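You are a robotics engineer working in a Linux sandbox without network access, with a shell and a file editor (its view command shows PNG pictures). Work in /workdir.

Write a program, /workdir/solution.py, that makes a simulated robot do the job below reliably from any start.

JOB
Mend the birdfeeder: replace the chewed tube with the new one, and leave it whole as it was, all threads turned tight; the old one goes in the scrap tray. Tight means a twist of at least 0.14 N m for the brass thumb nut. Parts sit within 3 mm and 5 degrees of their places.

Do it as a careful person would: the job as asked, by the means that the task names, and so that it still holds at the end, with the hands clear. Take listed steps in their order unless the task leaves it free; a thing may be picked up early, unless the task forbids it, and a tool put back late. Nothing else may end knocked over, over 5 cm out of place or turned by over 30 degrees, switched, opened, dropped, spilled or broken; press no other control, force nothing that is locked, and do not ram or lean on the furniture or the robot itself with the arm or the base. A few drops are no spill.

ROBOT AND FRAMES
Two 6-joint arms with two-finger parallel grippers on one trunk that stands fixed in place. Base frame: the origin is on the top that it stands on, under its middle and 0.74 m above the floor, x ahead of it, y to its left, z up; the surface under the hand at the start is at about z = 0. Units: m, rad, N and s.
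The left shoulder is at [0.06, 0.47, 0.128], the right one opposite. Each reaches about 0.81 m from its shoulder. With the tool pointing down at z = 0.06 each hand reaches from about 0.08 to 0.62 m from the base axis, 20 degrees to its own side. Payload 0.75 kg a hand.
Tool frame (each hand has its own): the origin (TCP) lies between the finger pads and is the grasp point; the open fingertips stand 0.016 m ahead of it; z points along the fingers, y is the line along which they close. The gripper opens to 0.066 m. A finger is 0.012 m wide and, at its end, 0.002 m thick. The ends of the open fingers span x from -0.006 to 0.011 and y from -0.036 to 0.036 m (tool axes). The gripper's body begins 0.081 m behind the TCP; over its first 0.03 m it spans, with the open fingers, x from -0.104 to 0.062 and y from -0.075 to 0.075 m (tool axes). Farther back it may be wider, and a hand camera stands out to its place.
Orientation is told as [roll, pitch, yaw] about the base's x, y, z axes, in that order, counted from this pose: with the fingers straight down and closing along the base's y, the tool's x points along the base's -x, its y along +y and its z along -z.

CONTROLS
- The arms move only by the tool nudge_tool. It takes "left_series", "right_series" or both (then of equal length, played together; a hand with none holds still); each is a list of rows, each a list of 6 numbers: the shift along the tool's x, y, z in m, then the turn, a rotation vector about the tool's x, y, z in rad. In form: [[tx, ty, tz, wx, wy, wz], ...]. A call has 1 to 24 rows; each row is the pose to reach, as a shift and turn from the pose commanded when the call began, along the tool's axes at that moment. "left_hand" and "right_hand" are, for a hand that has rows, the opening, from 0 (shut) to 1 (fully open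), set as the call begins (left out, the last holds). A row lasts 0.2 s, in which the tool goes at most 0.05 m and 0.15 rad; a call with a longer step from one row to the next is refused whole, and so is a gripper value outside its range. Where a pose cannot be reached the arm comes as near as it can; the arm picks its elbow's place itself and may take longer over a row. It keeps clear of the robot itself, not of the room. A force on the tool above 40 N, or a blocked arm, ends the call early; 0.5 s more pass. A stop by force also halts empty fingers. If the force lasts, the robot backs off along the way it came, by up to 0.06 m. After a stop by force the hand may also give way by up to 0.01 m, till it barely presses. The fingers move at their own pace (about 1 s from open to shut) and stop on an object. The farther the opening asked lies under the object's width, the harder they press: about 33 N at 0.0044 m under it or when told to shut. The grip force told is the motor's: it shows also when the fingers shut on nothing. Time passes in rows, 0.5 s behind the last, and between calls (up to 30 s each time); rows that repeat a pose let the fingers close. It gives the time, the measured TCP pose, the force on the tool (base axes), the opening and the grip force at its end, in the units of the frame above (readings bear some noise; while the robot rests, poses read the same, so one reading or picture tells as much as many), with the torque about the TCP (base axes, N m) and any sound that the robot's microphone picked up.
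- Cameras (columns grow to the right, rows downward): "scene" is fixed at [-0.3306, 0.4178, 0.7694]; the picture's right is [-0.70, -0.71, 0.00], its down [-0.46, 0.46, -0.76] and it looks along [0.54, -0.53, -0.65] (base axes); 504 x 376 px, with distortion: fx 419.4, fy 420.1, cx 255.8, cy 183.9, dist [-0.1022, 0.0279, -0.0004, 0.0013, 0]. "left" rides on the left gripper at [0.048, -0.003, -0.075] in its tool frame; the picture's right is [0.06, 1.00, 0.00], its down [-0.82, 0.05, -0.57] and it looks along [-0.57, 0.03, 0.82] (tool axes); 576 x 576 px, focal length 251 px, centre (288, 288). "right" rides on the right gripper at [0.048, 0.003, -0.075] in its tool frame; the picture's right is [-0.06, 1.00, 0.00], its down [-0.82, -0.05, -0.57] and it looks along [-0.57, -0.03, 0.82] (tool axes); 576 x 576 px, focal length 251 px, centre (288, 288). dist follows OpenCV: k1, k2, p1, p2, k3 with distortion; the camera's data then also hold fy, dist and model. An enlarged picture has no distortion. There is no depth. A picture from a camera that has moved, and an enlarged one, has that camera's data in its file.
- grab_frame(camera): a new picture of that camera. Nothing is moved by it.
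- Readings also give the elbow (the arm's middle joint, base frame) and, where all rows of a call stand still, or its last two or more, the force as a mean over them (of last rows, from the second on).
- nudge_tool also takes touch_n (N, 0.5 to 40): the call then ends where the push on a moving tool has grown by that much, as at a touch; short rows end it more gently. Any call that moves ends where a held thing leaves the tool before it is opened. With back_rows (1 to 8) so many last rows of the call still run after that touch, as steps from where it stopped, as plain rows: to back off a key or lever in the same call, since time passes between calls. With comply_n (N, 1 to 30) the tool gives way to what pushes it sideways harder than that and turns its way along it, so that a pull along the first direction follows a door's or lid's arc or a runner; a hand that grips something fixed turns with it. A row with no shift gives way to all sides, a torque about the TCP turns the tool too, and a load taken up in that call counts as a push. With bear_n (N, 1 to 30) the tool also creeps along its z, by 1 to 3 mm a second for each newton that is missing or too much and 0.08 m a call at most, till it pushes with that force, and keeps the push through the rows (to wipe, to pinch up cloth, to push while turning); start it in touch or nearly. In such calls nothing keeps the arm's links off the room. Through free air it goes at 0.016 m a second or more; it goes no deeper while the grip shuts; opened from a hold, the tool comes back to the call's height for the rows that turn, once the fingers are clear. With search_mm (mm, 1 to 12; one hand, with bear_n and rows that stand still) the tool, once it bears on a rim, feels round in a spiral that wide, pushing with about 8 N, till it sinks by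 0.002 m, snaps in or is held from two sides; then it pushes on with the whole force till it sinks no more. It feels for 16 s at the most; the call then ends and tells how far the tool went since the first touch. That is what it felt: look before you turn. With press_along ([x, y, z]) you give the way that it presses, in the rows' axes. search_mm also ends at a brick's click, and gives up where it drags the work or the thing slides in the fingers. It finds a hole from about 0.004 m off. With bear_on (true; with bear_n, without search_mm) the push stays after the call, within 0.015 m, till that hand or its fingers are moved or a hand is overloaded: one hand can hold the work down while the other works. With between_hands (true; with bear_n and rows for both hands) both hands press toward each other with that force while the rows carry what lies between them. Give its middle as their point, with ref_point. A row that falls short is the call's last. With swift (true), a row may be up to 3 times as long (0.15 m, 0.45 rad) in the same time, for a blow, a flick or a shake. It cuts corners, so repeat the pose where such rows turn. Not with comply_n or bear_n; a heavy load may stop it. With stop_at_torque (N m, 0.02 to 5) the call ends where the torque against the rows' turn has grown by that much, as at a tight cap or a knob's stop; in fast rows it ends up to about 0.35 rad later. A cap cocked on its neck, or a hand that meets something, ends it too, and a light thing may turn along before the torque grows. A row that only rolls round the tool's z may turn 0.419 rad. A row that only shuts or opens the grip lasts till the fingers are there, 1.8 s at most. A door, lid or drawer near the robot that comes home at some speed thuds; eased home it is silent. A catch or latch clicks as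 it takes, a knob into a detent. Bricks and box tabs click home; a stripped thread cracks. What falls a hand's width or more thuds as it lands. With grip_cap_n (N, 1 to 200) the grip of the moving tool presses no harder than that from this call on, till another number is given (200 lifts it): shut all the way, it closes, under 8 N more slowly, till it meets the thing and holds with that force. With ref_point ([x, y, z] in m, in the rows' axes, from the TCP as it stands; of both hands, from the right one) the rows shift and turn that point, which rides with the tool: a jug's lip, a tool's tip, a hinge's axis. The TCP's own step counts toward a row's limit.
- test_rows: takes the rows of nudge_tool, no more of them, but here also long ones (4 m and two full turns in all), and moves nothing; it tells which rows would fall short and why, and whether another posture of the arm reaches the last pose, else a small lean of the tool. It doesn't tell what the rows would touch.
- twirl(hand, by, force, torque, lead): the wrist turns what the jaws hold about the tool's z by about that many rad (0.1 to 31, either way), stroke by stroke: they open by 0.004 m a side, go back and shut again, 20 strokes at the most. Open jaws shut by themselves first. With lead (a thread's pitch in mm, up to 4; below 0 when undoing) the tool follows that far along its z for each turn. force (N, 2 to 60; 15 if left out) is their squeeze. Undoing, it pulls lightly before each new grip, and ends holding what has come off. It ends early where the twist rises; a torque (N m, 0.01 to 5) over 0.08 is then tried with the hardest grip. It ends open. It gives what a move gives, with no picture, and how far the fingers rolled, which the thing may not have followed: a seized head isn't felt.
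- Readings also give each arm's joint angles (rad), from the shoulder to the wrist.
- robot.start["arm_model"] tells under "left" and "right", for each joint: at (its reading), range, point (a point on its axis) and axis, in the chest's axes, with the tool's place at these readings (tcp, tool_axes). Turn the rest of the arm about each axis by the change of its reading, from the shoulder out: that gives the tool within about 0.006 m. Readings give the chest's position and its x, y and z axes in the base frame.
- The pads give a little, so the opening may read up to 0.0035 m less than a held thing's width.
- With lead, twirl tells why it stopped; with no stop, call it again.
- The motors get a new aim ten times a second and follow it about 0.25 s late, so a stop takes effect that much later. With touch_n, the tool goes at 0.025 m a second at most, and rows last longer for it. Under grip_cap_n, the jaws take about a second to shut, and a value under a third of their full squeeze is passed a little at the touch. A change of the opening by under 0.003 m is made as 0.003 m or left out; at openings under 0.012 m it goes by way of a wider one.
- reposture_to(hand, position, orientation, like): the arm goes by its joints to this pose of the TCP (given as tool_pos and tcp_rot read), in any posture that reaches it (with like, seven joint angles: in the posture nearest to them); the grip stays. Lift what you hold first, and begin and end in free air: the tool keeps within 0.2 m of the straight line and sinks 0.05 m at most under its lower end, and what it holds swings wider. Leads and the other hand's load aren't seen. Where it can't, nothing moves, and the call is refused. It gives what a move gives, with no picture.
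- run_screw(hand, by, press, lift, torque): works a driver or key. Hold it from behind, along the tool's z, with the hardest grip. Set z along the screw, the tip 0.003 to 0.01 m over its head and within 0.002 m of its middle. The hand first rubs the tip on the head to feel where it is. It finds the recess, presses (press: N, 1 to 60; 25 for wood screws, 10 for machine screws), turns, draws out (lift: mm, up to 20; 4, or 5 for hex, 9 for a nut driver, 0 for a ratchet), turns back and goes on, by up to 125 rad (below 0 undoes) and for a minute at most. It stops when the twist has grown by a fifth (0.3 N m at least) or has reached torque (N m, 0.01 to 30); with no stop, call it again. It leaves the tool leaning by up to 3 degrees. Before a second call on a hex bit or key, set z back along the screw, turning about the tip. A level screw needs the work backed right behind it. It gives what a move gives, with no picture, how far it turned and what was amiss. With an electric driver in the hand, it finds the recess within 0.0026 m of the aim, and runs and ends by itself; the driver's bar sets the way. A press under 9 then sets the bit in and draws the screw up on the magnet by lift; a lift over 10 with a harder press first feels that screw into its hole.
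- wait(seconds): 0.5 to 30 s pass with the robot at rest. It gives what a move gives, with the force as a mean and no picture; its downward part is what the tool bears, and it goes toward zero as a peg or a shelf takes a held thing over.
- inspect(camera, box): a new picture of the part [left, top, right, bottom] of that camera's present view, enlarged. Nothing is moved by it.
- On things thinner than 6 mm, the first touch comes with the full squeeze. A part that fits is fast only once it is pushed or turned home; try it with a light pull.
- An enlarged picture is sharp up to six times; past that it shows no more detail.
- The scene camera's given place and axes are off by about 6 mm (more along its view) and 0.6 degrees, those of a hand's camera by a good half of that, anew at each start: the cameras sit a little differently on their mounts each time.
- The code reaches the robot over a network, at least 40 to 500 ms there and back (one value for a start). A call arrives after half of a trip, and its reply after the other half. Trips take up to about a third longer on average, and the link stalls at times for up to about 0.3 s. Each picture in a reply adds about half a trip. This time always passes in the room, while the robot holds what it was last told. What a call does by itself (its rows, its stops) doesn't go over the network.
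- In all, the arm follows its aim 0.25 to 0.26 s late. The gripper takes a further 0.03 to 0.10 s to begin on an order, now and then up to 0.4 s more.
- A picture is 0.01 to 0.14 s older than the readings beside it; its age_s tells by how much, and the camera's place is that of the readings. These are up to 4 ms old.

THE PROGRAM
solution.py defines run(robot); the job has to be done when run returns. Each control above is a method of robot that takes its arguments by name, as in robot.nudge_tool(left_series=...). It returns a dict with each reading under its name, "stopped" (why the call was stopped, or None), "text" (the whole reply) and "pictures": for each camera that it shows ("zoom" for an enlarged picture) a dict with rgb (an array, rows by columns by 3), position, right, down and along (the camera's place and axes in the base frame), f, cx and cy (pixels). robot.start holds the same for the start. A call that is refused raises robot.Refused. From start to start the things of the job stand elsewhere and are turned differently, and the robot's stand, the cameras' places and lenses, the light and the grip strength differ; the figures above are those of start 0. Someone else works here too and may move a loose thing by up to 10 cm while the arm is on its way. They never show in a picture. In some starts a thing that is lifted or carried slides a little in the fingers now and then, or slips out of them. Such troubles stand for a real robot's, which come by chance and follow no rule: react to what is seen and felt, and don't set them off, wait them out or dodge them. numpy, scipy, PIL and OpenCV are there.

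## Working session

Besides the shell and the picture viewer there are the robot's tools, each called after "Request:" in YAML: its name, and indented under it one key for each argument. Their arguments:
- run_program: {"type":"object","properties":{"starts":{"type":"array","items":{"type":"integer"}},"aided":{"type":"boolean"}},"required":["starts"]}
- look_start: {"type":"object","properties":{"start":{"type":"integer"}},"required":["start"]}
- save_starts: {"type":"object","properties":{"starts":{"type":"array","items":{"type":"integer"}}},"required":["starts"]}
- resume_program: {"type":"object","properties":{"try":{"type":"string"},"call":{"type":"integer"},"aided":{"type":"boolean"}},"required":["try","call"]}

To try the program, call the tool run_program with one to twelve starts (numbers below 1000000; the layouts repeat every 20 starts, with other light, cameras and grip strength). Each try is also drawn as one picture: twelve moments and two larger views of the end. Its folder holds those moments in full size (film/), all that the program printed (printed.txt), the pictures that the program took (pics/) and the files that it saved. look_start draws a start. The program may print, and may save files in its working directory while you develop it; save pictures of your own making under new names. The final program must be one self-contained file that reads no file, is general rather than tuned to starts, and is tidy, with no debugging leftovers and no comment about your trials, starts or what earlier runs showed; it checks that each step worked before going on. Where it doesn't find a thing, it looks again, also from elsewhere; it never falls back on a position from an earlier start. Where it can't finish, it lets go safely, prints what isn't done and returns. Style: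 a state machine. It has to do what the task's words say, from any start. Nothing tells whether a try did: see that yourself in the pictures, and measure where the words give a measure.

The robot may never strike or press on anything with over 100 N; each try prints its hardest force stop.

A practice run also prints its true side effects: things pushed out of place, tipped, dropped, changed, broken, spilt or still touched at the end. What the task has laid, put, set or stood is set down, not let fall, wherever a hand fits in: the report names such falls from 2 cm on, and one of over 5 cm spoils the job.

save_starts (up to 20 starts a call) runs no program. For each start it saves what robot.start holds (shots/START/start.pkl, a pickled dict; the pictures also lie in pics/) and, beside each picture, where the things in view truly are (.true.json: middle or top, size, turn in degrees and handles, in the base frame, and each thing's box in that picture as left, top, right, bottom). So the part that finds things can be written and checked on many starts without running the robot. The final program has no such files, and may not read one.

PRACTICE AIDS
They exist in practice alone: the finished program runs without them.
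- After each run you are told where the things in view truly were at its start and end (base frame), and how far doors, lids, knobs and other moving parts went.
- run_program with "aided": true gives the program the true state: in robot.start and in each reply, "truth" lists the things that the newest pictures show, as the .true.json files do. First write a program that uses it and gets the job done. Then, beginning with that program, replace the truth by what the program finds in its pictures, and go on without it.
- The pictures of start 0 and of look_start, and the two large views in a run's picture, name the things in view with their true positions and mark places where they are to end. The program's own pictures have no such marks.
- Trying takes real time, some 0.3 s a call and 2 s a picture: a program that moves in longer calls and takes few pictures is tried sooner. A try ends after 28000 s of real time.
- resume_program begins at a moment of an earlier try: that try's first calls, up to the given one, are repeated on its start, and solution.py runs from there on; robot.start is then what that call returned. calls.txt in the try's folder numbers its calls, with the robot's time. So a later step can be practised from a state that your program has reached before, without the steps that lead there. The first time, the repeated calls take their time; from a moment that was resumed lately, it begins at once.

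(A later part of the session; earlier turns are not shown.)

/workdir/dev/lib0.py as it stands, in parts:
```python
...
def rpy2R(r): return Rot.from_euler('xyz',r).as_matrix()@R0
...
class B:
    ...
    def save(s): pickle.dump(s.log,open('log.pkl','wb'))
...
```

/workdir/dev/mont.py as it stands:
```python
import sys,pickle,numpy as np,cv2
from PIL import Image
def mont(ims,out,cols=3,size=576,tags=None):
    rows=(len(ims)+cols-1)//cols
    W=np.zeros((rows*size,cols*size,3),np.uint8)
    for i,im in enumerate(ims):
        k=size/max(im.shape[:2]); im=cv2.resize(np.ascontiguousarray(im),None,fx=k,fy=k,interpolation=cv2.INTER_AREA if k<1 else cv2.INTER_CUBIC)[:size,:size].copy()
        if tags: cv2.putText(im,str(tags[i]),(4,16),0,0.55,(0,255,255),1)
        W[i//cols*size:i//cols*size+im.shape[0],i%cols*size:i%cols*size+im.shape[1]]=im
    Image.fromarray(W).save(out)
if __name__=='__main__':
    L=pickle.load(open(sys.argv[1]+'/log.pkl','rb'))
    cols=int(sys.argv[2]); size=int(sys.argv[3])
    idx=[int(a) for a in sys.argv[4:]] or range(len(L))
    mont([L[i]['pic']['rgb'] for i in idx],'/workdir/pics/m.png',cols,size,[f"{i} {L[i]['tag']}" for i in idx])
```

View /workdir/pics/m.png

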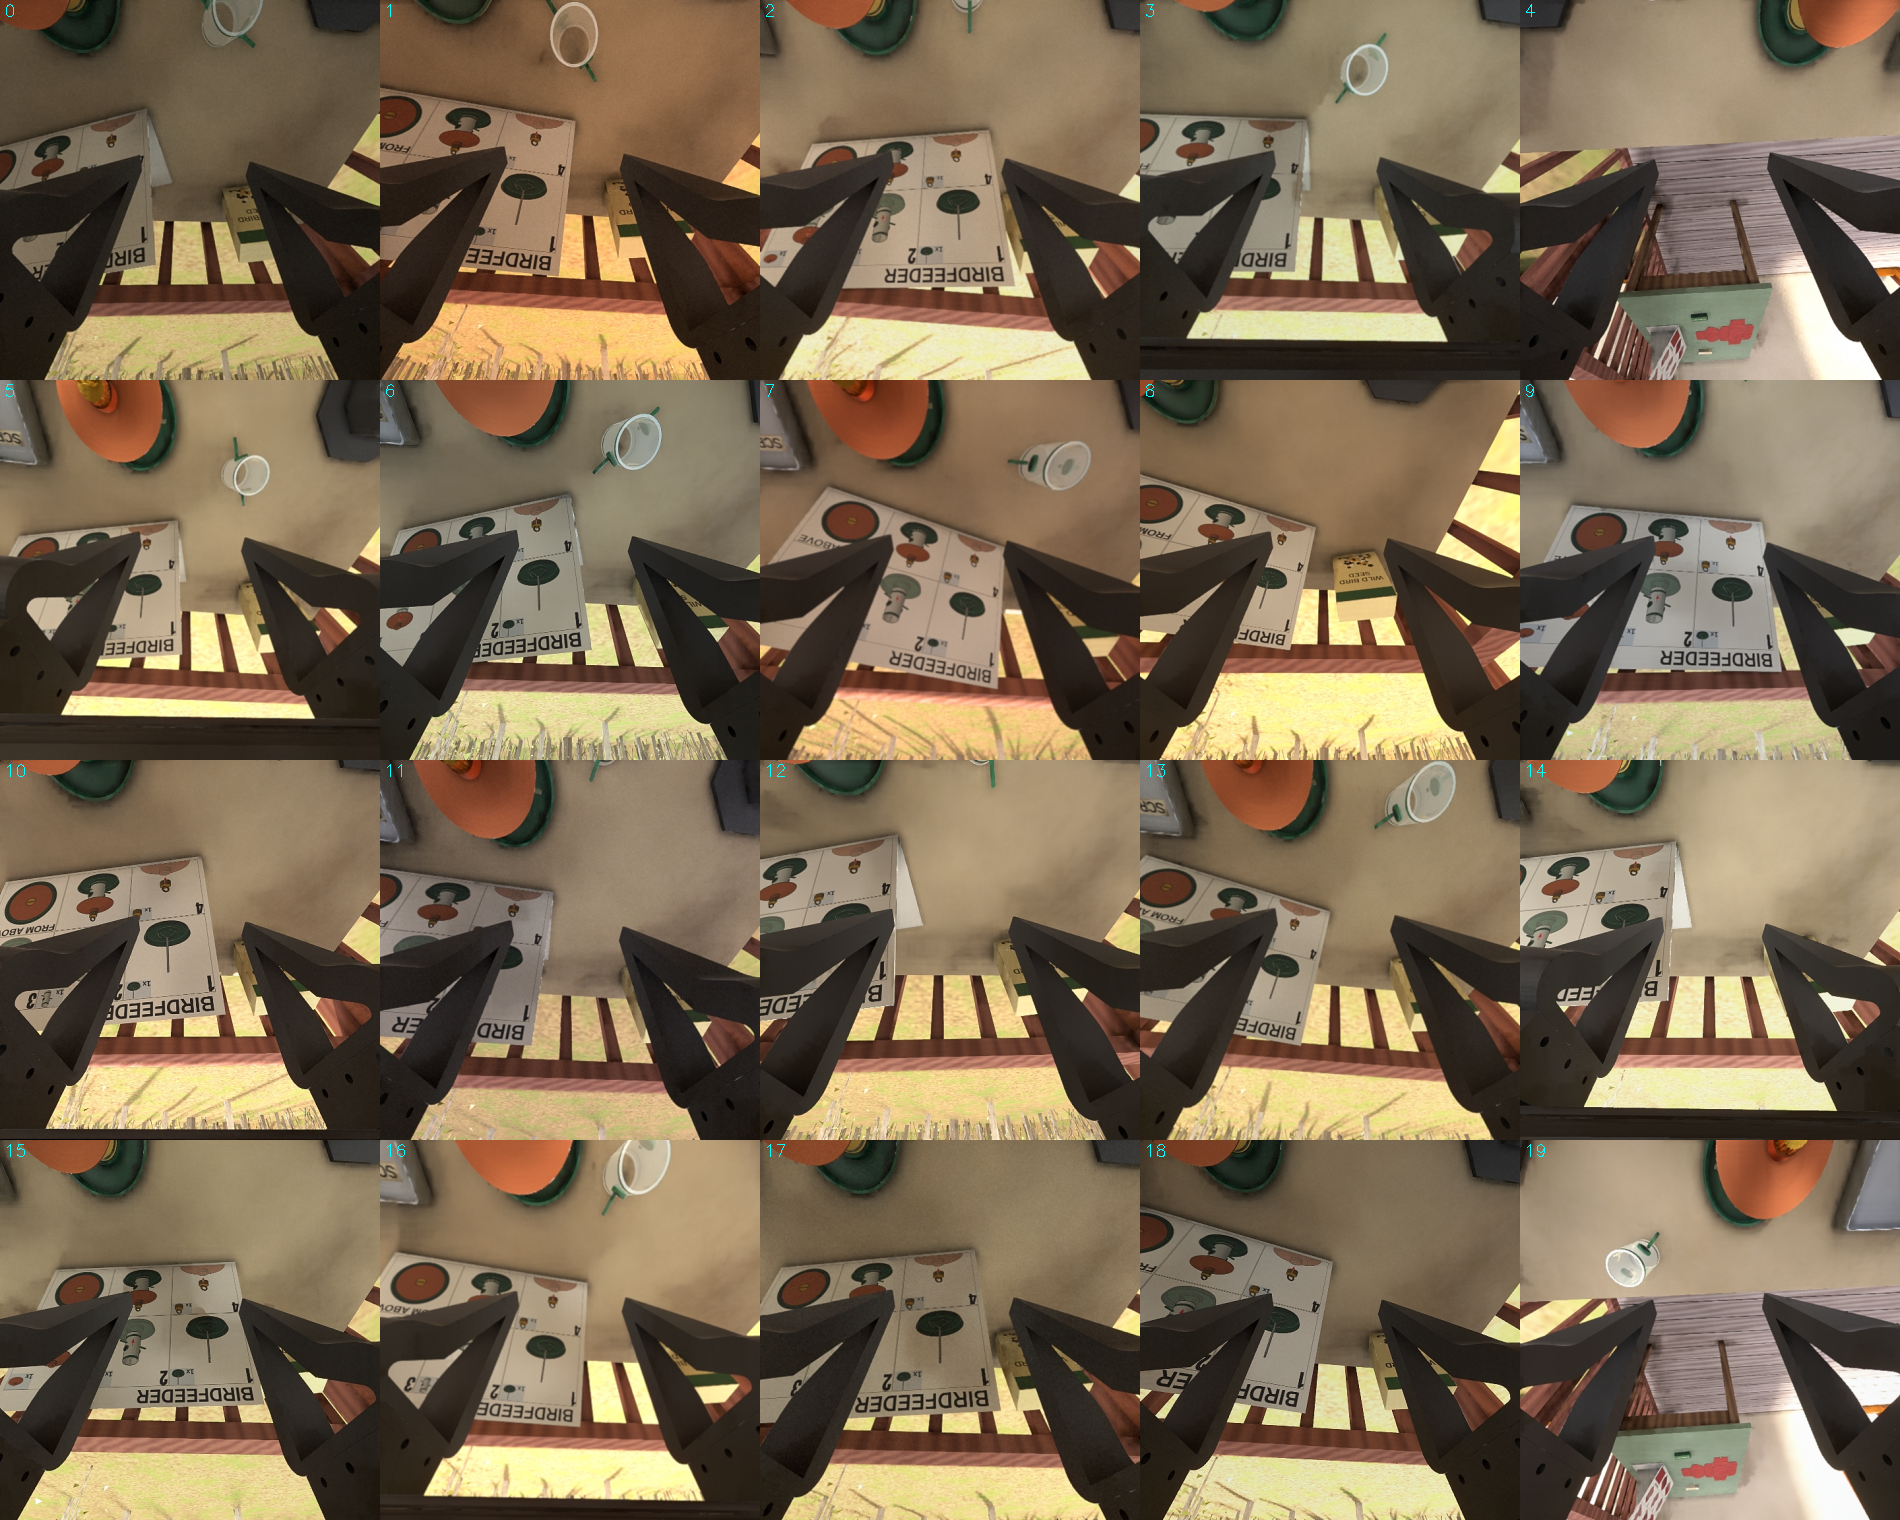

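```bash
cd /workdir/dev; cat > vis0.py <<'EOF'
from lib0 import *
from scipy.optimize import least_squares
def rv(w): return cv2.Rodrigues(np.asarray(w,float))[0]
def T_(p,R=np.eye(3)):
    T=np.eye(4);T[:3,:3]=R;T[:3,3]=p;return T
def tw(x): return T_(x[:3],rv(x[3:6]))
def untw(T): return np.r_[T[:3,3],Rot.from_matrix(T[:3,:3]).as_rotvec()]
inv=np.linalg.inv
def ap(T,P): return np.asarray(P)@T[:3,:3].T+T[:3,3]
class Pic:
    def __init__(s,pic,wb=(.14,.26)):
        s.rgb=pic['rgb']; s.f=pic['f']; s.c=np.array([pic['cx'],pic['cy']])-.5
        R=np.c_[pic['right'],pic['down'],pic['along']]; U,_,V=np.linalg.svd(R); s.T=T_(pic['position'],U@V)
        im=cv2.GaussianBlur(s.rgb.astype(np.float32),(0,0),1.0)
        s.im=im
        l=np.log(im+6); a=l[...,0]-l[...,1]-wb[0]; b=l[...,1]-l[...,2]-wb[1]
        s.ch=dict(orange=np.clip(a/.4,0.1,1),green=np.clip(-a/.4,.1,1),brass=np.clip((b-.35)/.6,0,1),light=np.log(im.mean(2)+6))
    def uv(s,Pc): return s.c+s.f*Pc[...,:2]/Pc[...,2:]
def samp(img,u): return cv2.remap(img,u[...,0].astype(np.float32),u[...,1].astype(np.float32),cv2.INTER_LINEAR,borderMode=cv2.BORDER_REPLICATE)
def hidden(P,C,solids,eps=4e-4):
    h=np.zeros(len(P),bool); D=C-P
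    dz=np.where(abs(D[:,2])<1e-9,1e-9,D[:,2])
    for z0,z1,r0,r1 in solids:
        ta,tb=(z0+eps/4-P[:,2])/dz,(z1-eps/4-P[:,2])/dz
        lo,hi=np.maximum(np.minimum(ta,tb),0),np.minimum(np.maximum(ta,tb),1)
        k=(r1-r0)/(z1-z0); ra=r0-eps+k*(P[:,2]-z0); rb=k*dz
        A=(D[:,:2]**2).sum(1)-rb**2;Bq=(P[:,:2]*D[:,:2]).sum(1)-ra*rb;Cq=(P[:,:2]**2).sum(1)-ra**2
        for t in(lo,hi,np.clip(-Bq/np.where(abs(A)<1e-12,1e-12,A),lo,hi)): h|=(hi>lo)&(A*t*t+2*Bq*t+Cq<0)
    return h
def search(pic,u,n,feat,sign,rng,thr=.04):
    ts=np.arange(-rng-2,rng+2.01,.5); tang=n[:,::-1]*[1,-1]
    U=u[:,None]+ts[None,:,None]*n[:,None]
    def prof(img): return sum(samp(img,U+k*tang[:,None]) for k in(-3,-1.5,0,1.5,3))/5
    rgb=prof(pic.im); G=np.linalg.norm(rgb[:,4:]-rgb[:,:-4],axis=2)
    if feat=='any': g=G/(np.linalg.norm(rgb[:,2:-2],axis=2)+15)
    else:
        p=prof(pic.ch[feat]); g=sign*(p[:,:-4]-p[:,4:])
    t=ts[2:-2]
    i=np.argmax(g*(1-.5*(t/rng)**2),1); k=np.arange(len(u)); st=g[k,i]
    j=np.argmax(G*(abs(t[None]-t[i][:,None])<=1.6),1).clip(1,len(t)-2)
    a,b,c=G[k,j-1],G[k,j],G[k,j+1]
    off=t[j]+.5*np.clip(.5*(a-c)/np.minimum(a-2*b+c,-1e-6),-1,1)
    ok=(st>thr)&(i>0)&(i<len(t)-1)&(b>=a)&(b>=c)
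    return off,ok,st
EOF
cat > ba1.py <<'EOF'
from vis0 import *
from mont import mont
import sys
G=dict(zr0=.119,zr1=.1215,zd=.022,rdi=.075,rn=.0127,zn=.183)
names=list(G)
def rings(G): # r,z,feat,sign,part(-1 far,1 near,0 all)
    return [(.065,G['zr0'],'orange',1,1),(.065,G['zr1'],'orange',1,-1),(.078,G['zd'],'green',1,-1),(.078,G['zd'],'light',1,1),(G['rdi'],G['zd'],'light',-1,-1),(G['rn'],G['zn'],'brass',1,-1),(G['rn'],G['zn'],'light',1,1)]
solids=[(.006,.12,.028,.028),(.119,.1215,.065,.065),(.1215,.147,.065,.0135),(.147,.165,.0135,.0135),(.165,.182,.0125,.0125),(.183,.203,.008,.008)]
th=np.linspace(0,2*np.pi,72,endpoint=False); E=np.c_[np.cos(th),np.sin(th),0*th]
def corr(pic,Tc,G,rng):
    out=[]; C=Tc[:3,3]; Ti=inv(Tc)
    for k,(r,z,feat,sg,part) in enumerate(rings(G)):
        if rng>12 and feat=='light': continue
        P=E*r+[0,0,z]; u=pic.uv(ap(Ti,P)); t=pic.uv(ap(Ti,P+1e-4*np.cross([0,0,1],E)))-u; o=pic.uv(ap(Ti,P+1e-4*E))-u
        n=t[:,::-1]*[1,-1]; n/=np.linalg.norm(n,axis=1)[:,None]; n*=np.sign((n*o).sum(1))[:,None]
        v=(((C-P)*E).sum(1)*part>=0)&(u>4).all(1)&(u<571).all(1)&~hidden(P,C,[s if r==.065 or r<.02 else (s[0],s[1],s[2]+.003,s[3]+.003) for s in solids if not(r==.065 and s[0]==.119)],1e-3)
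        if not v.any(): continue
        off,ok,st=search(pic,u[v],n[v],feat,sg,rng)
        uu=u[v]+off[:,None]*n[v]
        if feat!='light': ok&=~((samp(pic.im,(uu+4*n[v])[None])[0].max(1)<62)&(samp(pic.ch['green'],(uu+4*n[v])[None])[0]<.5))
        for i,a,b in zip(np.nonzero(v)[0][ok],uu[ok],n[v][ok]): out.append([k,i,*a,*b])
    return np.array(out)
def res(pic,Tc,G,c):
    rz=np.array([r[:2] for r in rings(G)])[c[:,0].astype(int)]
    P=E[c[:,1].astype(int)]*rz[:,:1]+rz[:,1:]*[0,0,1]
    return ((pic.uv(ap(inv(Tc),P))-c[:,2:4])*c[:,4:6]).sum(1)
def fit(pic,T0,G,x=None,rs=(50,30,15,8,4,3)):
    x=np.zeros(6) if x is None else x
    for rng in rs:
        c=corr(pic,T0@tw(x),G,rng)
        x=least_squares(lambda x:np.r_[res(pic,T0@tw(x),G,c)/(rng/6),np.tile(x/np.array([.01,.01,.01,.04,.04,.04])/5,25)],x,loss='cauchy',x_scale=.01).x
    return x,c
if __name__=='__main__':
    D=[]
    for s,F in((0,(.15,.03,0)),(1,(.15,.08,0))):
        L=pickle.load(open(f'../runs/004_start{s}/log.pkl','rb'))
        for i,l in enumerate(L):
            if l['tag']!='cal' or (s==1 and i>37): continue
            pic=Pic(l['pic'],(.14,.26) if s==0 else (.2,.3)); T0=inv(T_(F))@pic.T
            x,c=fit(pic,T0,G); D.append(dict(s=s,i=i,pic=pic,T0=T0,x=x,c=c,F=F,l=l))
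    from scipy.sparse import lil_matrix
    for it in range(2):
        def R(v): 
            g=dict(zip(names,v)); g['zr0']=.119
            return np.concatenate([np.r_[res(d['pic'],d['T0']@tw(x),g,d['c'])/.5,x/np.array([.01,.01,.01,.04,.04,.04])] for d,x in zip(D,v[len(G):].reshape(-1,6))])
        v=np.r_[list(G.values()),np.concatenate([d['x'] for d in D])]
        S=lil_matrix((len(R(v)),len(v)));S[:,:len(G)]=1;k=0
        for j,d in enumerate(D): n=len(d['c'])+6;S[k:k+n,len(G)+6*j:len(G)+6*j+6]=1;k+=n
        v=least_squares(R,v,jac_sparsity=S,loss='cauchy',x_scale='jac',max_nfev=40).x
        G=dict(zip(names,v)); print({k:round(a,5) for k,a in G.items()})
        for d,x in zip(D,v[len(G):].reshape(-1,6)): d['x'],d['c']=fit(d['pic'],d['T0'],G,x,(6,3))
    ims=[]
    for d in D:
        r=res(d['pic'],d['T0']@tw(d['x']),G,d['c']); h=d['l']['cam']; rd=d['l']['read']
        Tt=T_(rd[h+'_tool_pos'],rpy2R(rd[h+'_tcp_rot'])); d['true']=d['pic'].T@tw(d['x'])
        Tr=d['true']@inv(d['pic'].T)@Tt
        print(d['s'],d['i'],h,len(r),'%.2f'%np.median(abs(r)),(1000*(Tr[:3,3]-Tt[:3,3])).round(1),np.degrees(untw(Tr@inv(Tt))[3:]).round(2))
        im=d['pic'].rgb.copy()
        for c,e in zip(d['c'],r): cv2.circle(im,(round(c[2]),round(c[3])),2,(0,255,255) if abs(e)<1 else (255,0,0),-1)
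        ims.append(im)
    mont(ims[::7][:12],'../pics/m.png',4,450)
    pickle.dump([dict(s=d['s'],i=d['i'],h=d['l']['cam'],read=d['l']['read'],cam=d['pic'].T,true=d['true'],F=d['F']) for d in D],open('cal1.pkl','wb'))
EOF
time python3 ba1.py
```

```text
{'zr0': np.float64(0.45813), 'zr1': np.float64(0.12163), 'zd': np.float64(0.02189), 'rdi': np.float64(0.0743), 'rn': np.float64(0.01263), 'zn': np.float64(0.18267)}
{'zr0': np.float64(0.63692), 'zr1': np.float64(0.12185), 'zd': np.float64(0.02162), 'rdi': np.float64(0.07383), 'rn': np.float64(0.01255), 'zn': np.float64(0.18248)}
0 4 left 56 0.40 [ 5.9  4.3 -8.1] [ 0.49 -0.7   0.79]
0 5 left 54 0.49 [ 3.1  5.6 16. ] [4.65 2.55 0.97]
0 6 left 87 0.51 [ 3.8 -6.5  1.3] [ 4.32 -1.33  0.18]
0 7 left 105 0.35 [ 3.2 -4.1 -1.4] [ 3.51 -1.26  0.05]
0 8 left 102 0.49 [ 3.2 -3.4 -0.5] [ 3.87 -1.13  0.01]
0 9 left 118 0.26 [ 2.3 -1.7 -3.9] [ 2.62 -1.25 -0.02]
0 10 left 115 0.39 [ 2.3 -1.4 -3.7] [ 2.79 -1.22 -0.01]
0 11 left 117 0.39 [ 4.7 -1.8 -3.9] [ 1.79 -0.32 -0.07]
0 12 left 122 0.50 [ 6.8 -0.6 -3.7] [ 0.55 -0.15 -0.15]
0 13 left 114 0.38 [ 2.6 -1.4 -3.7] [ 2.8  -1.19 -0.02]
0 14 left 120 0.51 [ 0.8 -1.6 -3.4] [ 3.5  -2.4  -0.01]
0 15 left 112 0.40 [ 2.4 -1.4 -3.6] [ 2.87 -1.26  0.02]
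0 16 left 68 0.30 [ 1.   1.2 -4. ] [ 1.76 -1.74  0.06]
0 17 left 82 0.41 [-1.6 -3.   1.4] [ 3.9  -3.05  0.02]
0 18 left 100 0.36 [ 3.3 -3.8 -0.5] [ 3.64 -1.13  0.07]
0 19 left 103 0.75 [ 7.5 -6.7  4.7] [4.94 0.49 0.  ]
0 20 left 96 0.37 [ 3.7 -4.8 -2.2] [ 3.39 -1.42  0.01]
0 21 left 87 0.38 [ 5.1 -4.8  3.5] [ 3.16 -0.5   0.3 ]
0 22 left 94 0.72 [ 2.6 -5.3  4.1] [ 5.79 -1.03  0.13]
0 23 left 86 0.67 [ 4.3 -6.4  4.4] [ 5.47 -0.67  0.17]
0 24 left 93 0.54 [-0.7 22.5  2.9] [-1.11 -1.05  0.13]
0 25 left 103 0.65 [-2.2 19.3 -3.5] [-0.91 -1.31 -0.14]
0 26 left 63 0.47 [  3.2   1.8 -10. ] [ 0.06 -2.59 -0.17]
0 27 left 62 0.59 [ 2.6  4.6 -7. ] [ 0.67 -2.06  0.3 ]
0 32 right 80 0.68 [ 10.1  -4.8 -11. ] [-0.67 -1.49 -0.21]
0 33 right 68 1.08 [ 7.   3.7 20.4] [-8.96 -0.02 -0.86]
0 34 right 107 0.69 [9.  5.4 2.6] [-5.68 -0.57 -0.67]
0 35 right 112 0.43 [ 7.4  3.8 -4.4] [-4.02 -0.89 -0.54]
0 36 right 111 0.62 [ 7.3  2.1 -3.7] [-4.3  -1.09 -0.26]
0 37 right 122 0.29 [ 5.9  0.9 -7.1] [-3.24 -0.82 -0.19]
0 38 right 110 0.53 [ 6.2  0.8 -6.6] [-3.35 -1.02 -0.14]
0 39 right 119 0.55 [ 9.3 -2.1 -6.8] [-2.8  -0.04 -0.19]
0 40 right 115 0.48 [ 9.4 -6.1 -7.3] [-1.57  0.15 -0.06]
0 41 right 113 0.59 [ 6.4  1.  -6.6] [-3.43 -0.99 -0.14]
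0 42 right 109 0.65 [ 3.8  1.9 -6.2] [-3.84 -1.71 -0.12]
0 43 right 112 0.55 [ 6.5  1.  -6.3] [-3.46 -0.87 -0.15]
0 44 right 70 0.24 [ 7.4 -1.8 -8.5] [-1.52 -0.69 -0.62]
0 45 right 102 0.43 [ 2.   4.7 -0.5] [-4.37 -2.31 -0.56]
0 46 right 105 0.43 [ 8.2  3.3 -2.9] [-4.28 -0.72 -0.55]
0 47 right 103 0.70 [12.   2.7  1.6] [-4.89  0.53 -0.86]
0 48 right 102 0.39 [ 8.6  4.3 -2.8] [-4.35 -0.64 -0.59]
0 49 right 98 0.53 [11.   3.7  2.1] [-3.53 -0.14 -1.11]
0 50 right 18 0.67 [  6.3   4.4 -20.3] [-2.25 -0.52 -0.14]
0 51 right 100 0.47 [ 8.6  4.6 -0.5] [-4.74 -0.7  -0.82]
0 52 right 105 0.50 [  6.2 -15.1  -0.2] [-0.36 -0.49 -1.05]
0 53 right 123 0.42 [  4.4 -23.8 -11.7] [ 2.58  0.4  -0.86]
0 54 right 71 0.43 [  9.5  -4.3 -13.9] [ 0.41 -2.29  0.15]
0 55 right 91 0.63 [  0.2  -4.2 -11.5] [-0.81 -2.02 -3.25]
1 4 left 75 0.25 [  0.6 -10.2 -10.2] [-2.57 -1.02 -0.23]
1 5 left 77 0.36 [  0.9 -11.2  -8.8] [-1.98 -0.84  0.14]
1 6 left 86 0.29 [ -0.6 -12.3  -9.6] [-2.   -0.65 -0.36]
1 7 left 109 0.19 [ -1.8 -12.2 -10. ] [-2.08 -0.46 -0.25]
1 8 left 95 0.17 [ -2.2 -11.5 -10. ] [-2.16 -0.54 -0.28]
1 9 left 120 0.31 [ -1.9 -15.1 -10.1] [-1.02  0.03 -0.22]
1 10 left 115 0.44 [ -1.8 -15.1 -10.3] [-0.62  0.23 -0.16]
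1 11 left 119 0.44 [ 1.5 -8.2 -9.9] [-1.73  0.92 -0.17]
1 12 left 124 0.43 [-0.4 -1.6 -9.7] [-2.57  1.    0.05]
1 13 left 120 0.52 [ -1.5 -15.8 -10.4] [-0.3   0.35 -0.18]
1 14 left 120 0.37 [ -6.2 -16.7 -10.7] [-0.64 -0.63 -0.12]
1 15 left 116 0.57 [ -1.7 -15.6 -10.5] [-0.42  0.28 -0.15]
1 16 left 83 0.22 [ -0.9 -12.7  -9.8] [-2.08 -0.88  0.17]
1 17 left 78 0.32 [ -1.9 -12.3 -10.9] [-2.31 -0.17  1.19]
1 18 left 102 0.21 [ -1.7 -11.8 -10.3] [-2.13 -0.55 -0.25]
1 19 left 92 0.26 [ -0.5  -9.8 -10. ] [-2.04 -0.5  -0.47]
1 20 left 100 0.27 [ -1.5 -12.1  -9.9] [-2.11 -0.49 -0.34]
1 21 left 77 0.25 [ -1.4 -12.2  -9. ] [-2.28 -0.18 -0.61]
1 22 left 87 0.46 [ -0.5 -16.6 -10.1] [-0.35 -1.01 -0.14]
1 23 left 96 0.55 [ -0.1 -16.4  -8.9] [-0.84 -0.49 -0.22]
1 24 left 82 0.70 [ 0.  -9.6 -4.7] [-2.28 -1.16 -0.1 ]
1 25 left 107 0.48 [0.8 9.5 3. ] [-4.82 -0.43  0.3 ]
1 26 left 75 0.32 [  0.7 -11.   -9.1] [-2.13 -0.86  0.21]
1 27 left 79 0.32 [ -0.8  -9.9 -10.3] [-2.66 -0.94  0.45]
1 32 right 103 0.27 [ 36.6  11.6 -12.9] [ 0.24  0.24 17.39]
1 33 right 64 0.29 [-27.8   7.1  -4.7] [ 0.05 -1.28 -9.28]
1 34 right 117 0.47 [-1.4  4.2  4.2] [-2.33  0.73  0.14]
1 35 right 112 0.37 [-1.3  3.8  1.8] [-1.9   0.71  0.08]
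1 36 right 83 0.50 [-3.  -3.  -1.2] [0.28 0.02 0.13]
1 37 right 109 0.41 [-0.7  2.2  2.2] [-2.08  0.89  0.03]
real	0m19.901s
user	0m18.491s
sys	0m1.288s
```

View /workdir/pics/m.png

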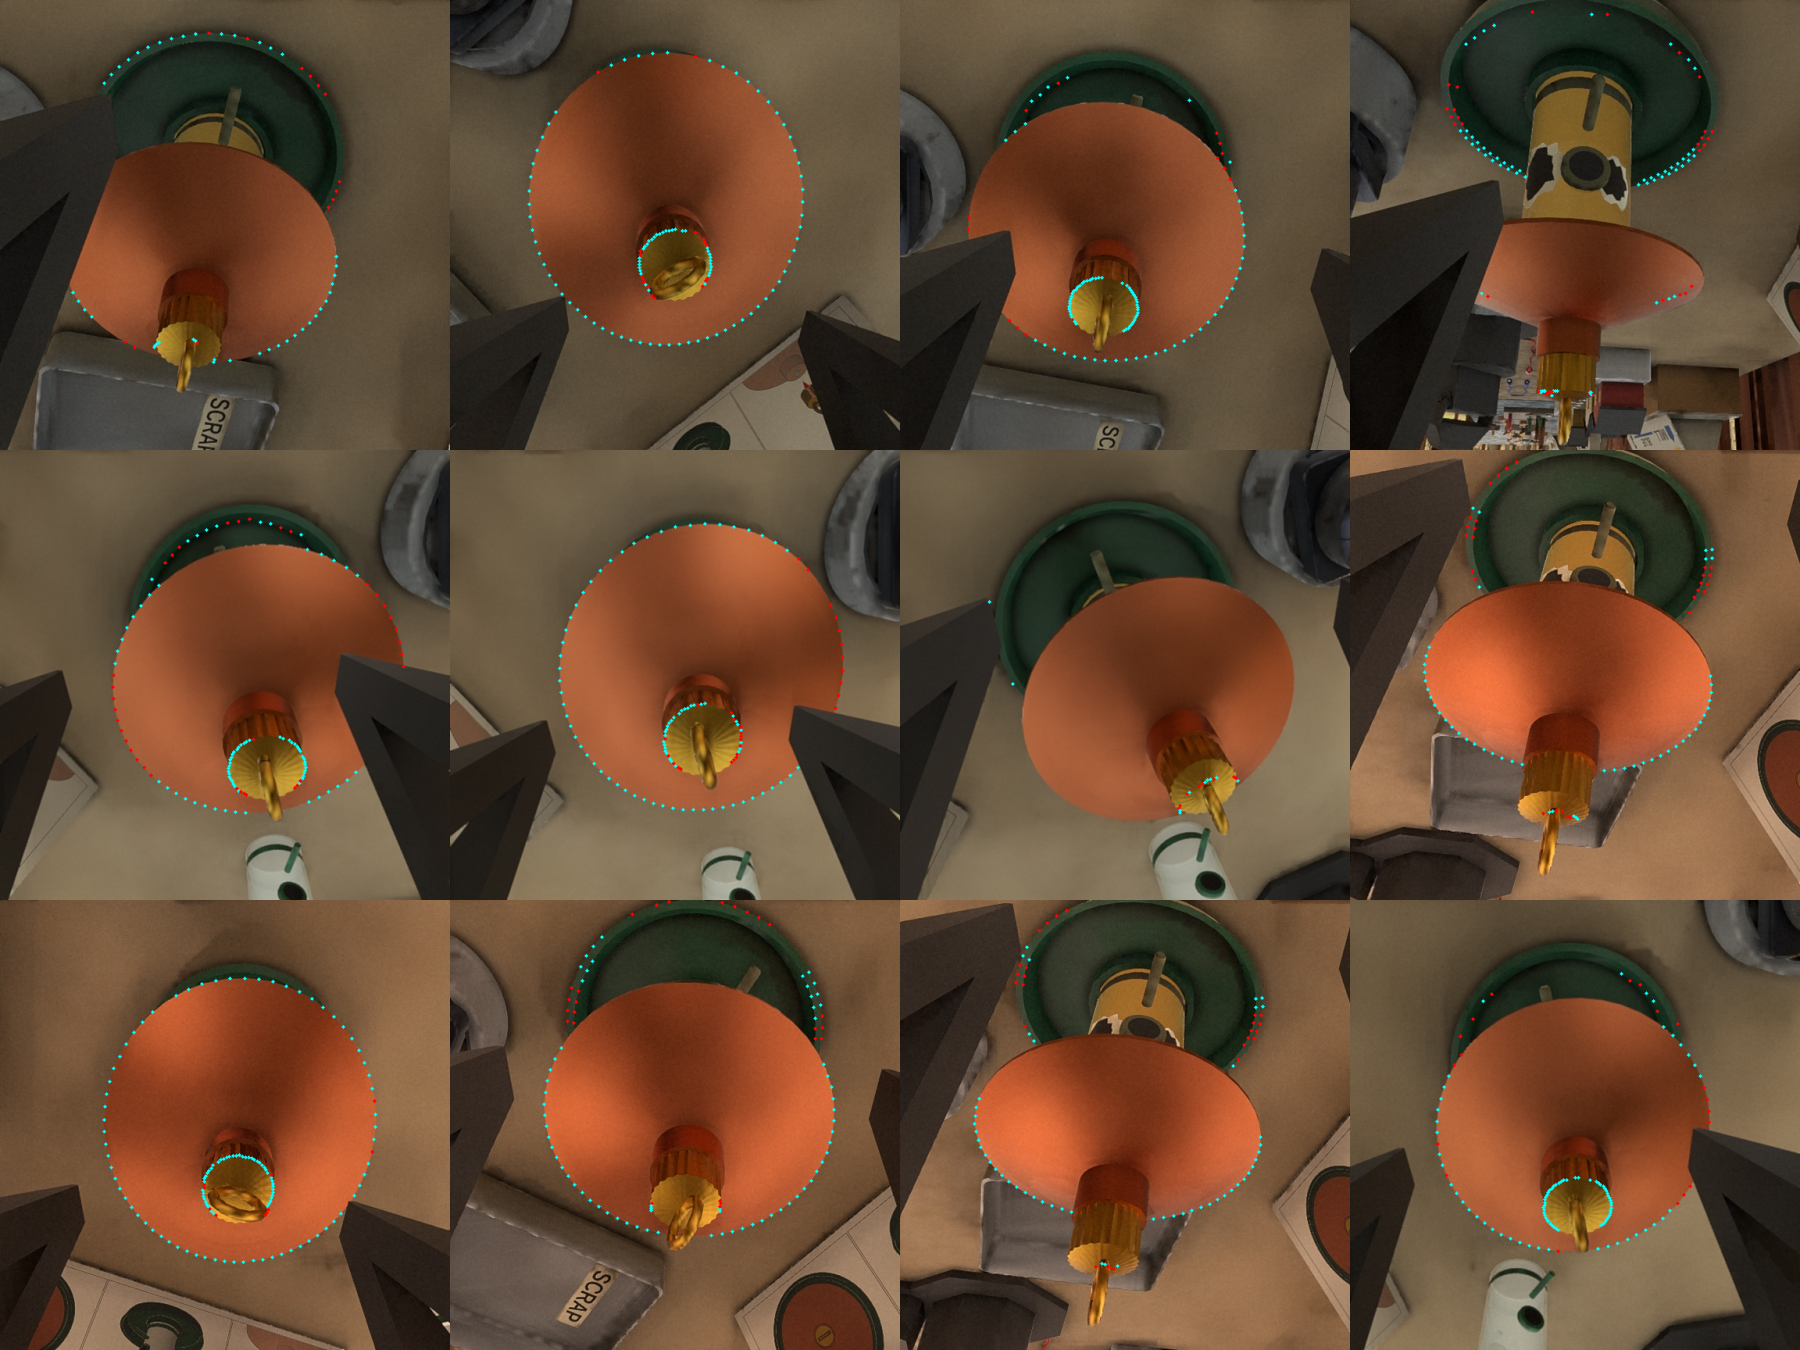

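```bash
cd /workdir/dev; python3 - <<'EOF'
s=open('ba1.py').read()
s=s.replace("G=dict(zr0=.119,zr1=.1215,zd=.022,rdi=.075,rn=.0127,zn=.183)","G=dict(zr0=.119,zr1=.1215,zd=.024,rdi=.074,rn=.0127,zn=.183,rb=.0135,zb=.147,rc=.033,zc=.016)")
s=s.replace("(G['rn'],G['zn'],'light',1,1)]","(G['rn'],G['zn'],'light',1,1),(G['rb'],G['zb'],'light',-1,1),(G['rn'],.165,'brass',1,1),(G['rc'],G['zc'],'light',1,1)]")
s=s.replace("; g['zr0']=.119","")
s=s.replace("(s[0],s[1],s[2]+.003,s[3]+.003)","(s[0],s[1],s[2]+.002,s[3]+.002)")
s=s.replace("l['tag']!='cal' or (s==1 and i>37)","(l['tag']!='cal' and i not in(57,59)) or (s==1 and i>37)")
s=s.replace("for it in range(2):","for it in range(4):").replace("G,x,(6,3))","G,x,(20,10,6,3))")
s=s.replace("round(a,5)","round(float(a),5)").replace("ims[::7][:12]","ims[::7][:10]+ims[48:50]")
open('ba1.py','w').write(s)
EOF
time python3 ba1.py
```

```text
{'zr0': 0.11936, 'zr1': 0.1218, 'zd': 0.02423, 'rdi': 0.07395, 'rn': 0.01265, 'zn': 0.18295, 'rb': 0.01433, 'zb': 0.14802, 'rc': 0.03237, 'zc': 0.01533}
{'zr0': 0.1198, 'zr1': 0.12216, 'zd': 0.02461, 'rdi': 0.0739, 'rn': 0.01261, 'zn': 0.18293, 'rb': 0.01466, 'zb': 0.14851, 'rc': 0.03144, 'zc': 0.01469}
{'zr0': 0.12008, 'zr1': 0.1224, 'zd': 0.0248, 'rdi': 0.07387, 'rn': 0.01259, 'zn': 0.18293, 'rb': 0.01473, 'zb': 0.14871, 'rc': 0.03092, 'zc': 0.01443}
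{'zr0': 0.12037, 'zr1': 0.12266, 'zd': 0.02497, 'rdi': 0.07386, 'rn': 0.01259, 'zn': 0.18298, 'rb': 0.01474, 'zb': 0.14882, 'rc': 0.03051, 'zc': 0.01436}
0 4 left 170 0.51 [ 4.4 -9.8  9.5] [ 5.5  -1.39  0.22]
0 5 left 141 1.20 [ 2.6  3.5 11.8] [4.46 0.4  0.49]
0 6 left 153 0.63 [ 3.9 -5.6  3.7] [ 4.5  -1.31  0.11]
0 7 left 145 0.47 [ 2.9 -3.6 -2. ] [ 3.09 -1.54 -0.02]
0 8 left 147 0.62 [ 3.1 -2.9  0.6] [ 3.8  -1.2   0.05]
0 9 left 138 0.29 [ 2.2 -1.5 -3.1] [ 2.52 -1.28 -0.02]
0 10 left 145 0.69 [ 1.8 -4.3 -2.7] [ 4.08 -1.39 -0.13]
0 11 left 143 0.61 [ 6.5 -2.7 -3.1] [ 2.16  0.44 -0.11]
0 12 left 148 0.46 [ 6.6 -0.6 -2.9] [ 0.57 -0.23 -0.18]
0 13 left 144 0.68 [ 2.  -4.3 -2.6] [ 4.07 -1.37 -0.15]
0 14 left 148 0.69 [ 0.6 -4.  -2.3] [ 4.54 -2.47  0.06]
0 15 left 136 0.66 [ 1.8 -4.2 -2.6] [ 4.07 -1.44 -0.11]
0 16 left 108 0.96 [-3.8 -5.6 -2.5] [ 3.41 -2.92  0.09]
0 17 left 135 0.88 [-3.7 -5.  -1.3] [ 3.78 -3.18  0.11]
0 18 left 141 0.51 [ 3.2 -3.4  0.8] [ 3.66 -1.16  0.08]
0 19 left 170 0.57 [ 6.2 -5.1  4.3] [ 4.06 -0.35 -0.03]
0 20 left 145 0.57 [ 3.8 -4.   1. ] [ 3.66 -1.18  0.13]
0 21 left 143 0.55 [ 4.8 -4.4  5.3] [ 3.42 -0.69  0.18]
0 22 left 154 0.60 [ 1.7 -4.5  3. ] [ 5.01 -1.7  -0.01]
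0 23 left 150 0.61 [ 3.7 -4.9  4. ] [ 4.54 -1.29  0.08]
0 24 left 159 1.18 [ 0.2 13.7 11.4] [ 3.01 -0.27  0.16]
0 25 left 213 0.57 [-2.2 17.4 -4.8] [-1.68 -1.43 -0.19]
0 26 left 164 0.68 [ 2.5  1.7 14. ] [ 5.51 -1.56 -0.06]
0 27 left 176 0.53 [ 4.6 -9.1  9. ] [ 5.32 -1.35  0.26]
0 32 right 177 0.58 [9.4 7.9 6.3] [-5.46 -1.02 -1.02]
0 33 right 165 0.71 [8.2 1.3 9.9] [-6.61 -1.01 -0.97]
0 34 right 146 0.51 [8.6 4.5 0.6] [-4.6  -0.83 -0.74]
0 35 right 152 0.46 [ 7.5  3.4 -3.3] [-3.94 -0.82 -0.61]
0 36 right 158 0.58 [ 7.3  1.6 -2.6] [-4.2  -1.14 -0.3 ]
0 37 right 146 0.32 [ 5.9  0.7 -6.3] [-3.17 -0.83 -0.18]
0 38 right 126 0.46 [ 6.2  0.5 -5.9] [-3.23 -1.08 -0.12]
0 39 right 153 0.49 [ 9.1 -2.3 -6.1] [-2.7  -0.17 -0.19]
0 40 right 138 0.48 [ 9.2 -6.  -6.5] [-1.59  0.03 -0.08]
0 41 right 139 0.56 [ 6.5  0.7 -5.9] [-3.33 -0.97 -0.19]
0 42 right 141 0.86 [ 3.3  3.6 -5.4] [-4.59 -1.96 -0.13]
0 43 right 130 0.56 [ 6.6  0.7 -5.6] [-3.35 -0.91 -0.15]
0 44 right 100 0.25 [ 7.8 -1.6 -8.1] [-1.37 -0.62 -0.23]
0 45 right 144 0.70 [2.  4.3 0.4] [-4.17 -2.58 -0.48]
0 46 right 162 0.57 [ 8.1  2.6 -0.7] [-4.51 -0.75 -0.58]
0 47 right 160 0.90 [11.5  2.3  3.4] [-5.05  0.35 -0.96]
0 48 right 163 0.49 [ 8.5  3.7 -1.2] [-4.43 -0.79 -0.56]
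0 49 right 160 0.93 [11.   3.2  5.2] [-4.17 -0.24 -0.98]
0 50 right 162 0.50 [ 5.3  4.1 -0.4] [-5.74 -1.4  -0.41]
0 51 right 161 0.77 [8.8 3.  3.7] [-5.29 -0.41 -0.91]
0 52 right 216 0.46 [  6.2 -16.6  -2.4] [ 0.82 -0.5  -1.1 ]
0 53 right 231 0.56 [  0.1 -14.4  -9.6] [ 1.98 -0.   -2.  ]
0 54 right 200 0.69 [  7.6 -15.3   1.9] [-0.23 -1.06 -1.06]
0 55 right 193 0.80 [9.3 6.4 8.3] [-5.61 -0.9  -1.2 ]
0 57 right 65 1.02 [  6.2  18.4 -13.2] [ 1.16 -0.24 -0.42]
0 59 right 77 0.14 [ 3.5  0.9 -0.3] [-1.33  0.26 -0.52]
1 4 left 195 0.52 [  1.9 -22.8   2.7] [ 1.64 -0.47 -0.12]
1 5 left 183 0.73 [  1.8 -15.8   6.1] [ 2.61 -0.38 -0.04]
1 6 left 159 0.67 [  0.5 -19.   -4. ] [ 0.58 -0.17 -0.23]
1 7 left 175 0.88 [ -1.4 -20.3 -11. ] [-0.18 -0.43 -0.43]
1 8 left 150 0.71 [ -1.2 -15.5  -9.6] [-1.   -0.24 -0.27]
1 9 left 140 0.31 [ -2.  -15.   -9.3] [-1.06 -0.01 -0.19]
1 10 left 128 0.53 [ -1.9 -15.7  -9.5] [-0.37  0.2  -0.22]
1 11 left 146 0.78 [ 3.3 -9.4 -9. ] [-1.23  1.67 -0.21]
1 12 left 161 0.39 [-0.6 -1.7 -8.9] [-2.56  0.91  0.07]
1 13 left 138 0.70 [ -2.7 -17.7  -9.6] [ 0.49 -0.11 -0.34]
1 14 left 138 0.56 [ -6.4 -19.  -10. ] [ 0.3  -0.69 -0.12]
1 15 left 128 0.54 [ -2.2 -15.6  -9.6] [-0.45  0.1  -0.23]
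1 16 left 156 0.82 [ -5.8 -20.9  -9.5] [-0.06 -2.07  0.15]
1 17 left 137 0.86 [ -9.9 -21.4  -8.3] [-0.08 -2.63  0.19]
1 18 left 147 0.79 [ -1. -17. -10.] [-0.77 -0.36 -0.27]
1 19 left 171 0.44 [  2.7 -15.5  -3.5] [ 0.32  0.89 -0.37]
1 20 left 153 0.77 [ -0.6 -17.7  -8.9] [-0.57 -0.24 -0.31]
1 21 left 160 0.50 [  0.2 -17.9  -3.1] [ 0.13  0.71 -0.4 ]
1 22 left 144 0.69 [ -0.7 -18.5  -3.2] [ 1.46 -1.3  -0.11]
1 23 left 157 0.65 [  0.1 -18.5  -4.2] [ 0.56 -0.24 -0.21]
1 24 left 181 0.61 [ 1.8 -9.6 11.8] [1.68 0.01 0.11]
1 25 left 220 0.51 [0.9 5.6 2.3] [-5.21 -0.44  0.4 ]
1 26 left 187 0.80 [  1.8 -14.    7. ] [ 2.33 -0.35  0.01]
1 27 left 183 0.50 [  2.2 -23.2   2.2] [ 1.62 -0.35 -0.07]
1 32 right 195 0.59 [-2.3  7.5 11.7] [-3.29  0.64  0.31]
1 33 right 196 0.64 [ -4.1 -15.4   8.9] [1.91 0.29 0.26]
1 34 right 174 0.33 [-1.6  3.4  5.8] [-2.34  0.67  0.16]
1 35 right 171 0.47 [-1.4  3.   4.2] [-2.04  0.69  0.11]
1 36 right 169 0.59 [-1.5  0.5  5.9] [-2.47  0.99  0.07]
1 37 right 164 0.50 [-0.9  1.8  3.5] [-2.11  0.74  0.08]
real	0m45.910s
user	0m58.263s
sys	0m1.006s
```

View /workdir/pics/m.png

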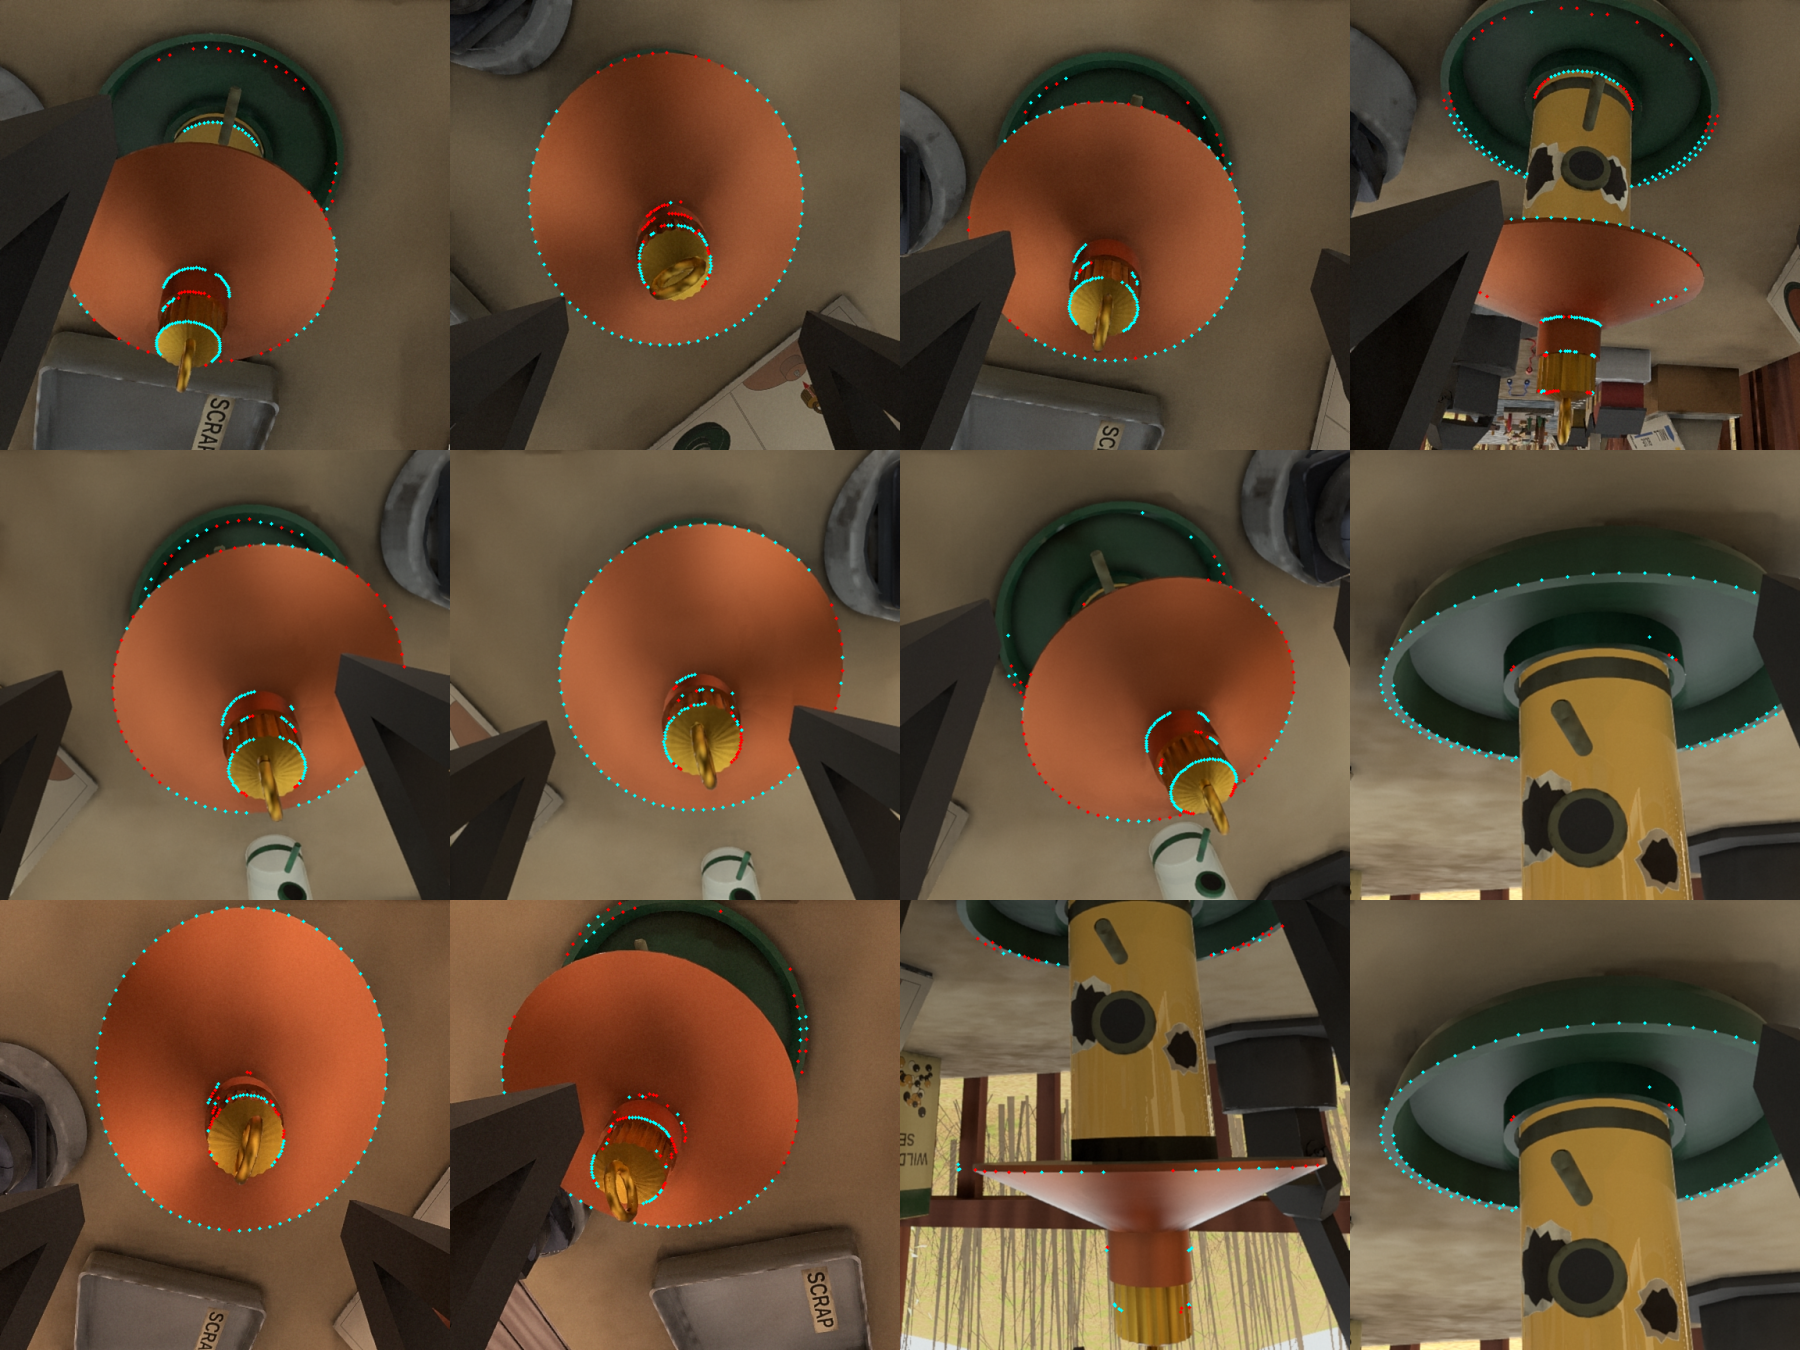

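```bash
cd /workdir/dev; cat > prof.py <<'EOF'
from vis0 import *
from PIL import Image
def profile(pics,Tc,rmax=.085,z0=-.005,z1=.21,k=8000):
    r,z=np.meshgrid(np.arange(-rmax,rmax,1/k),np.arange(z1,z0,-1/k))
    C=Tc[:3,3]; d=np.hypot(*C[:2]); a=np.arctan2(C[1],C[0])+np.sign(r)*np.arccos(np.clip(abs(r)/d,0,1))
    P=np.stack([abs(r)*np.cos(a),abs(r)*np.sin(a),z],-1); out=np.zeros(r.shape+(3,),np.uint8)
    for p in pics:
        u=p.uv(ap(inv(Tc),P)); m=((u>0)&(u<np.array(p.rgb.shape[1::-1])-1)).all(-1); out[m]=cv2.remap(p.rgb,u[...,0].astype('f'),u[...,1].astype('f'),cv2.INTER_CUBIC)[m]
    out=(255*(out/255.)**.7).astype(np.uint8)
    for zz in np.arange(0,z1,.01):
        y=int(round((z1-zz)*k)); out[y,::4]=(0,255,255); cv2.putText(out,'%d'%round(zz*1000),(2,y-2),0,.5,(0,255,255))
    for rr in np.arange(-.08,.081,.01):
        if abs(rr)<rmax: x=int(round((rr+rmax)*k)); out[::4,x]=(0,255,255); cv2.putText(out,'%d'%round(rr*1000),(x+2,14),0,.5,(0,255,255))
    return out
if __name__=='__main__':
    L=pickle.load(open('../runs/004_start0/log.pkl','rb'))
    d=[d for d in pickle.load(open('cal1.pkl','rb')) if d['s']==0 and d['i']==59][0]
    Image.fromarray(profile([Pic(L[i]['pic']) for i in(57,59,56)],inv(T_(d['F']))@d['true'],k=7000)).save('../pics/m.png')
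EOF
python3 prof.py
```

```text
(no output)
```

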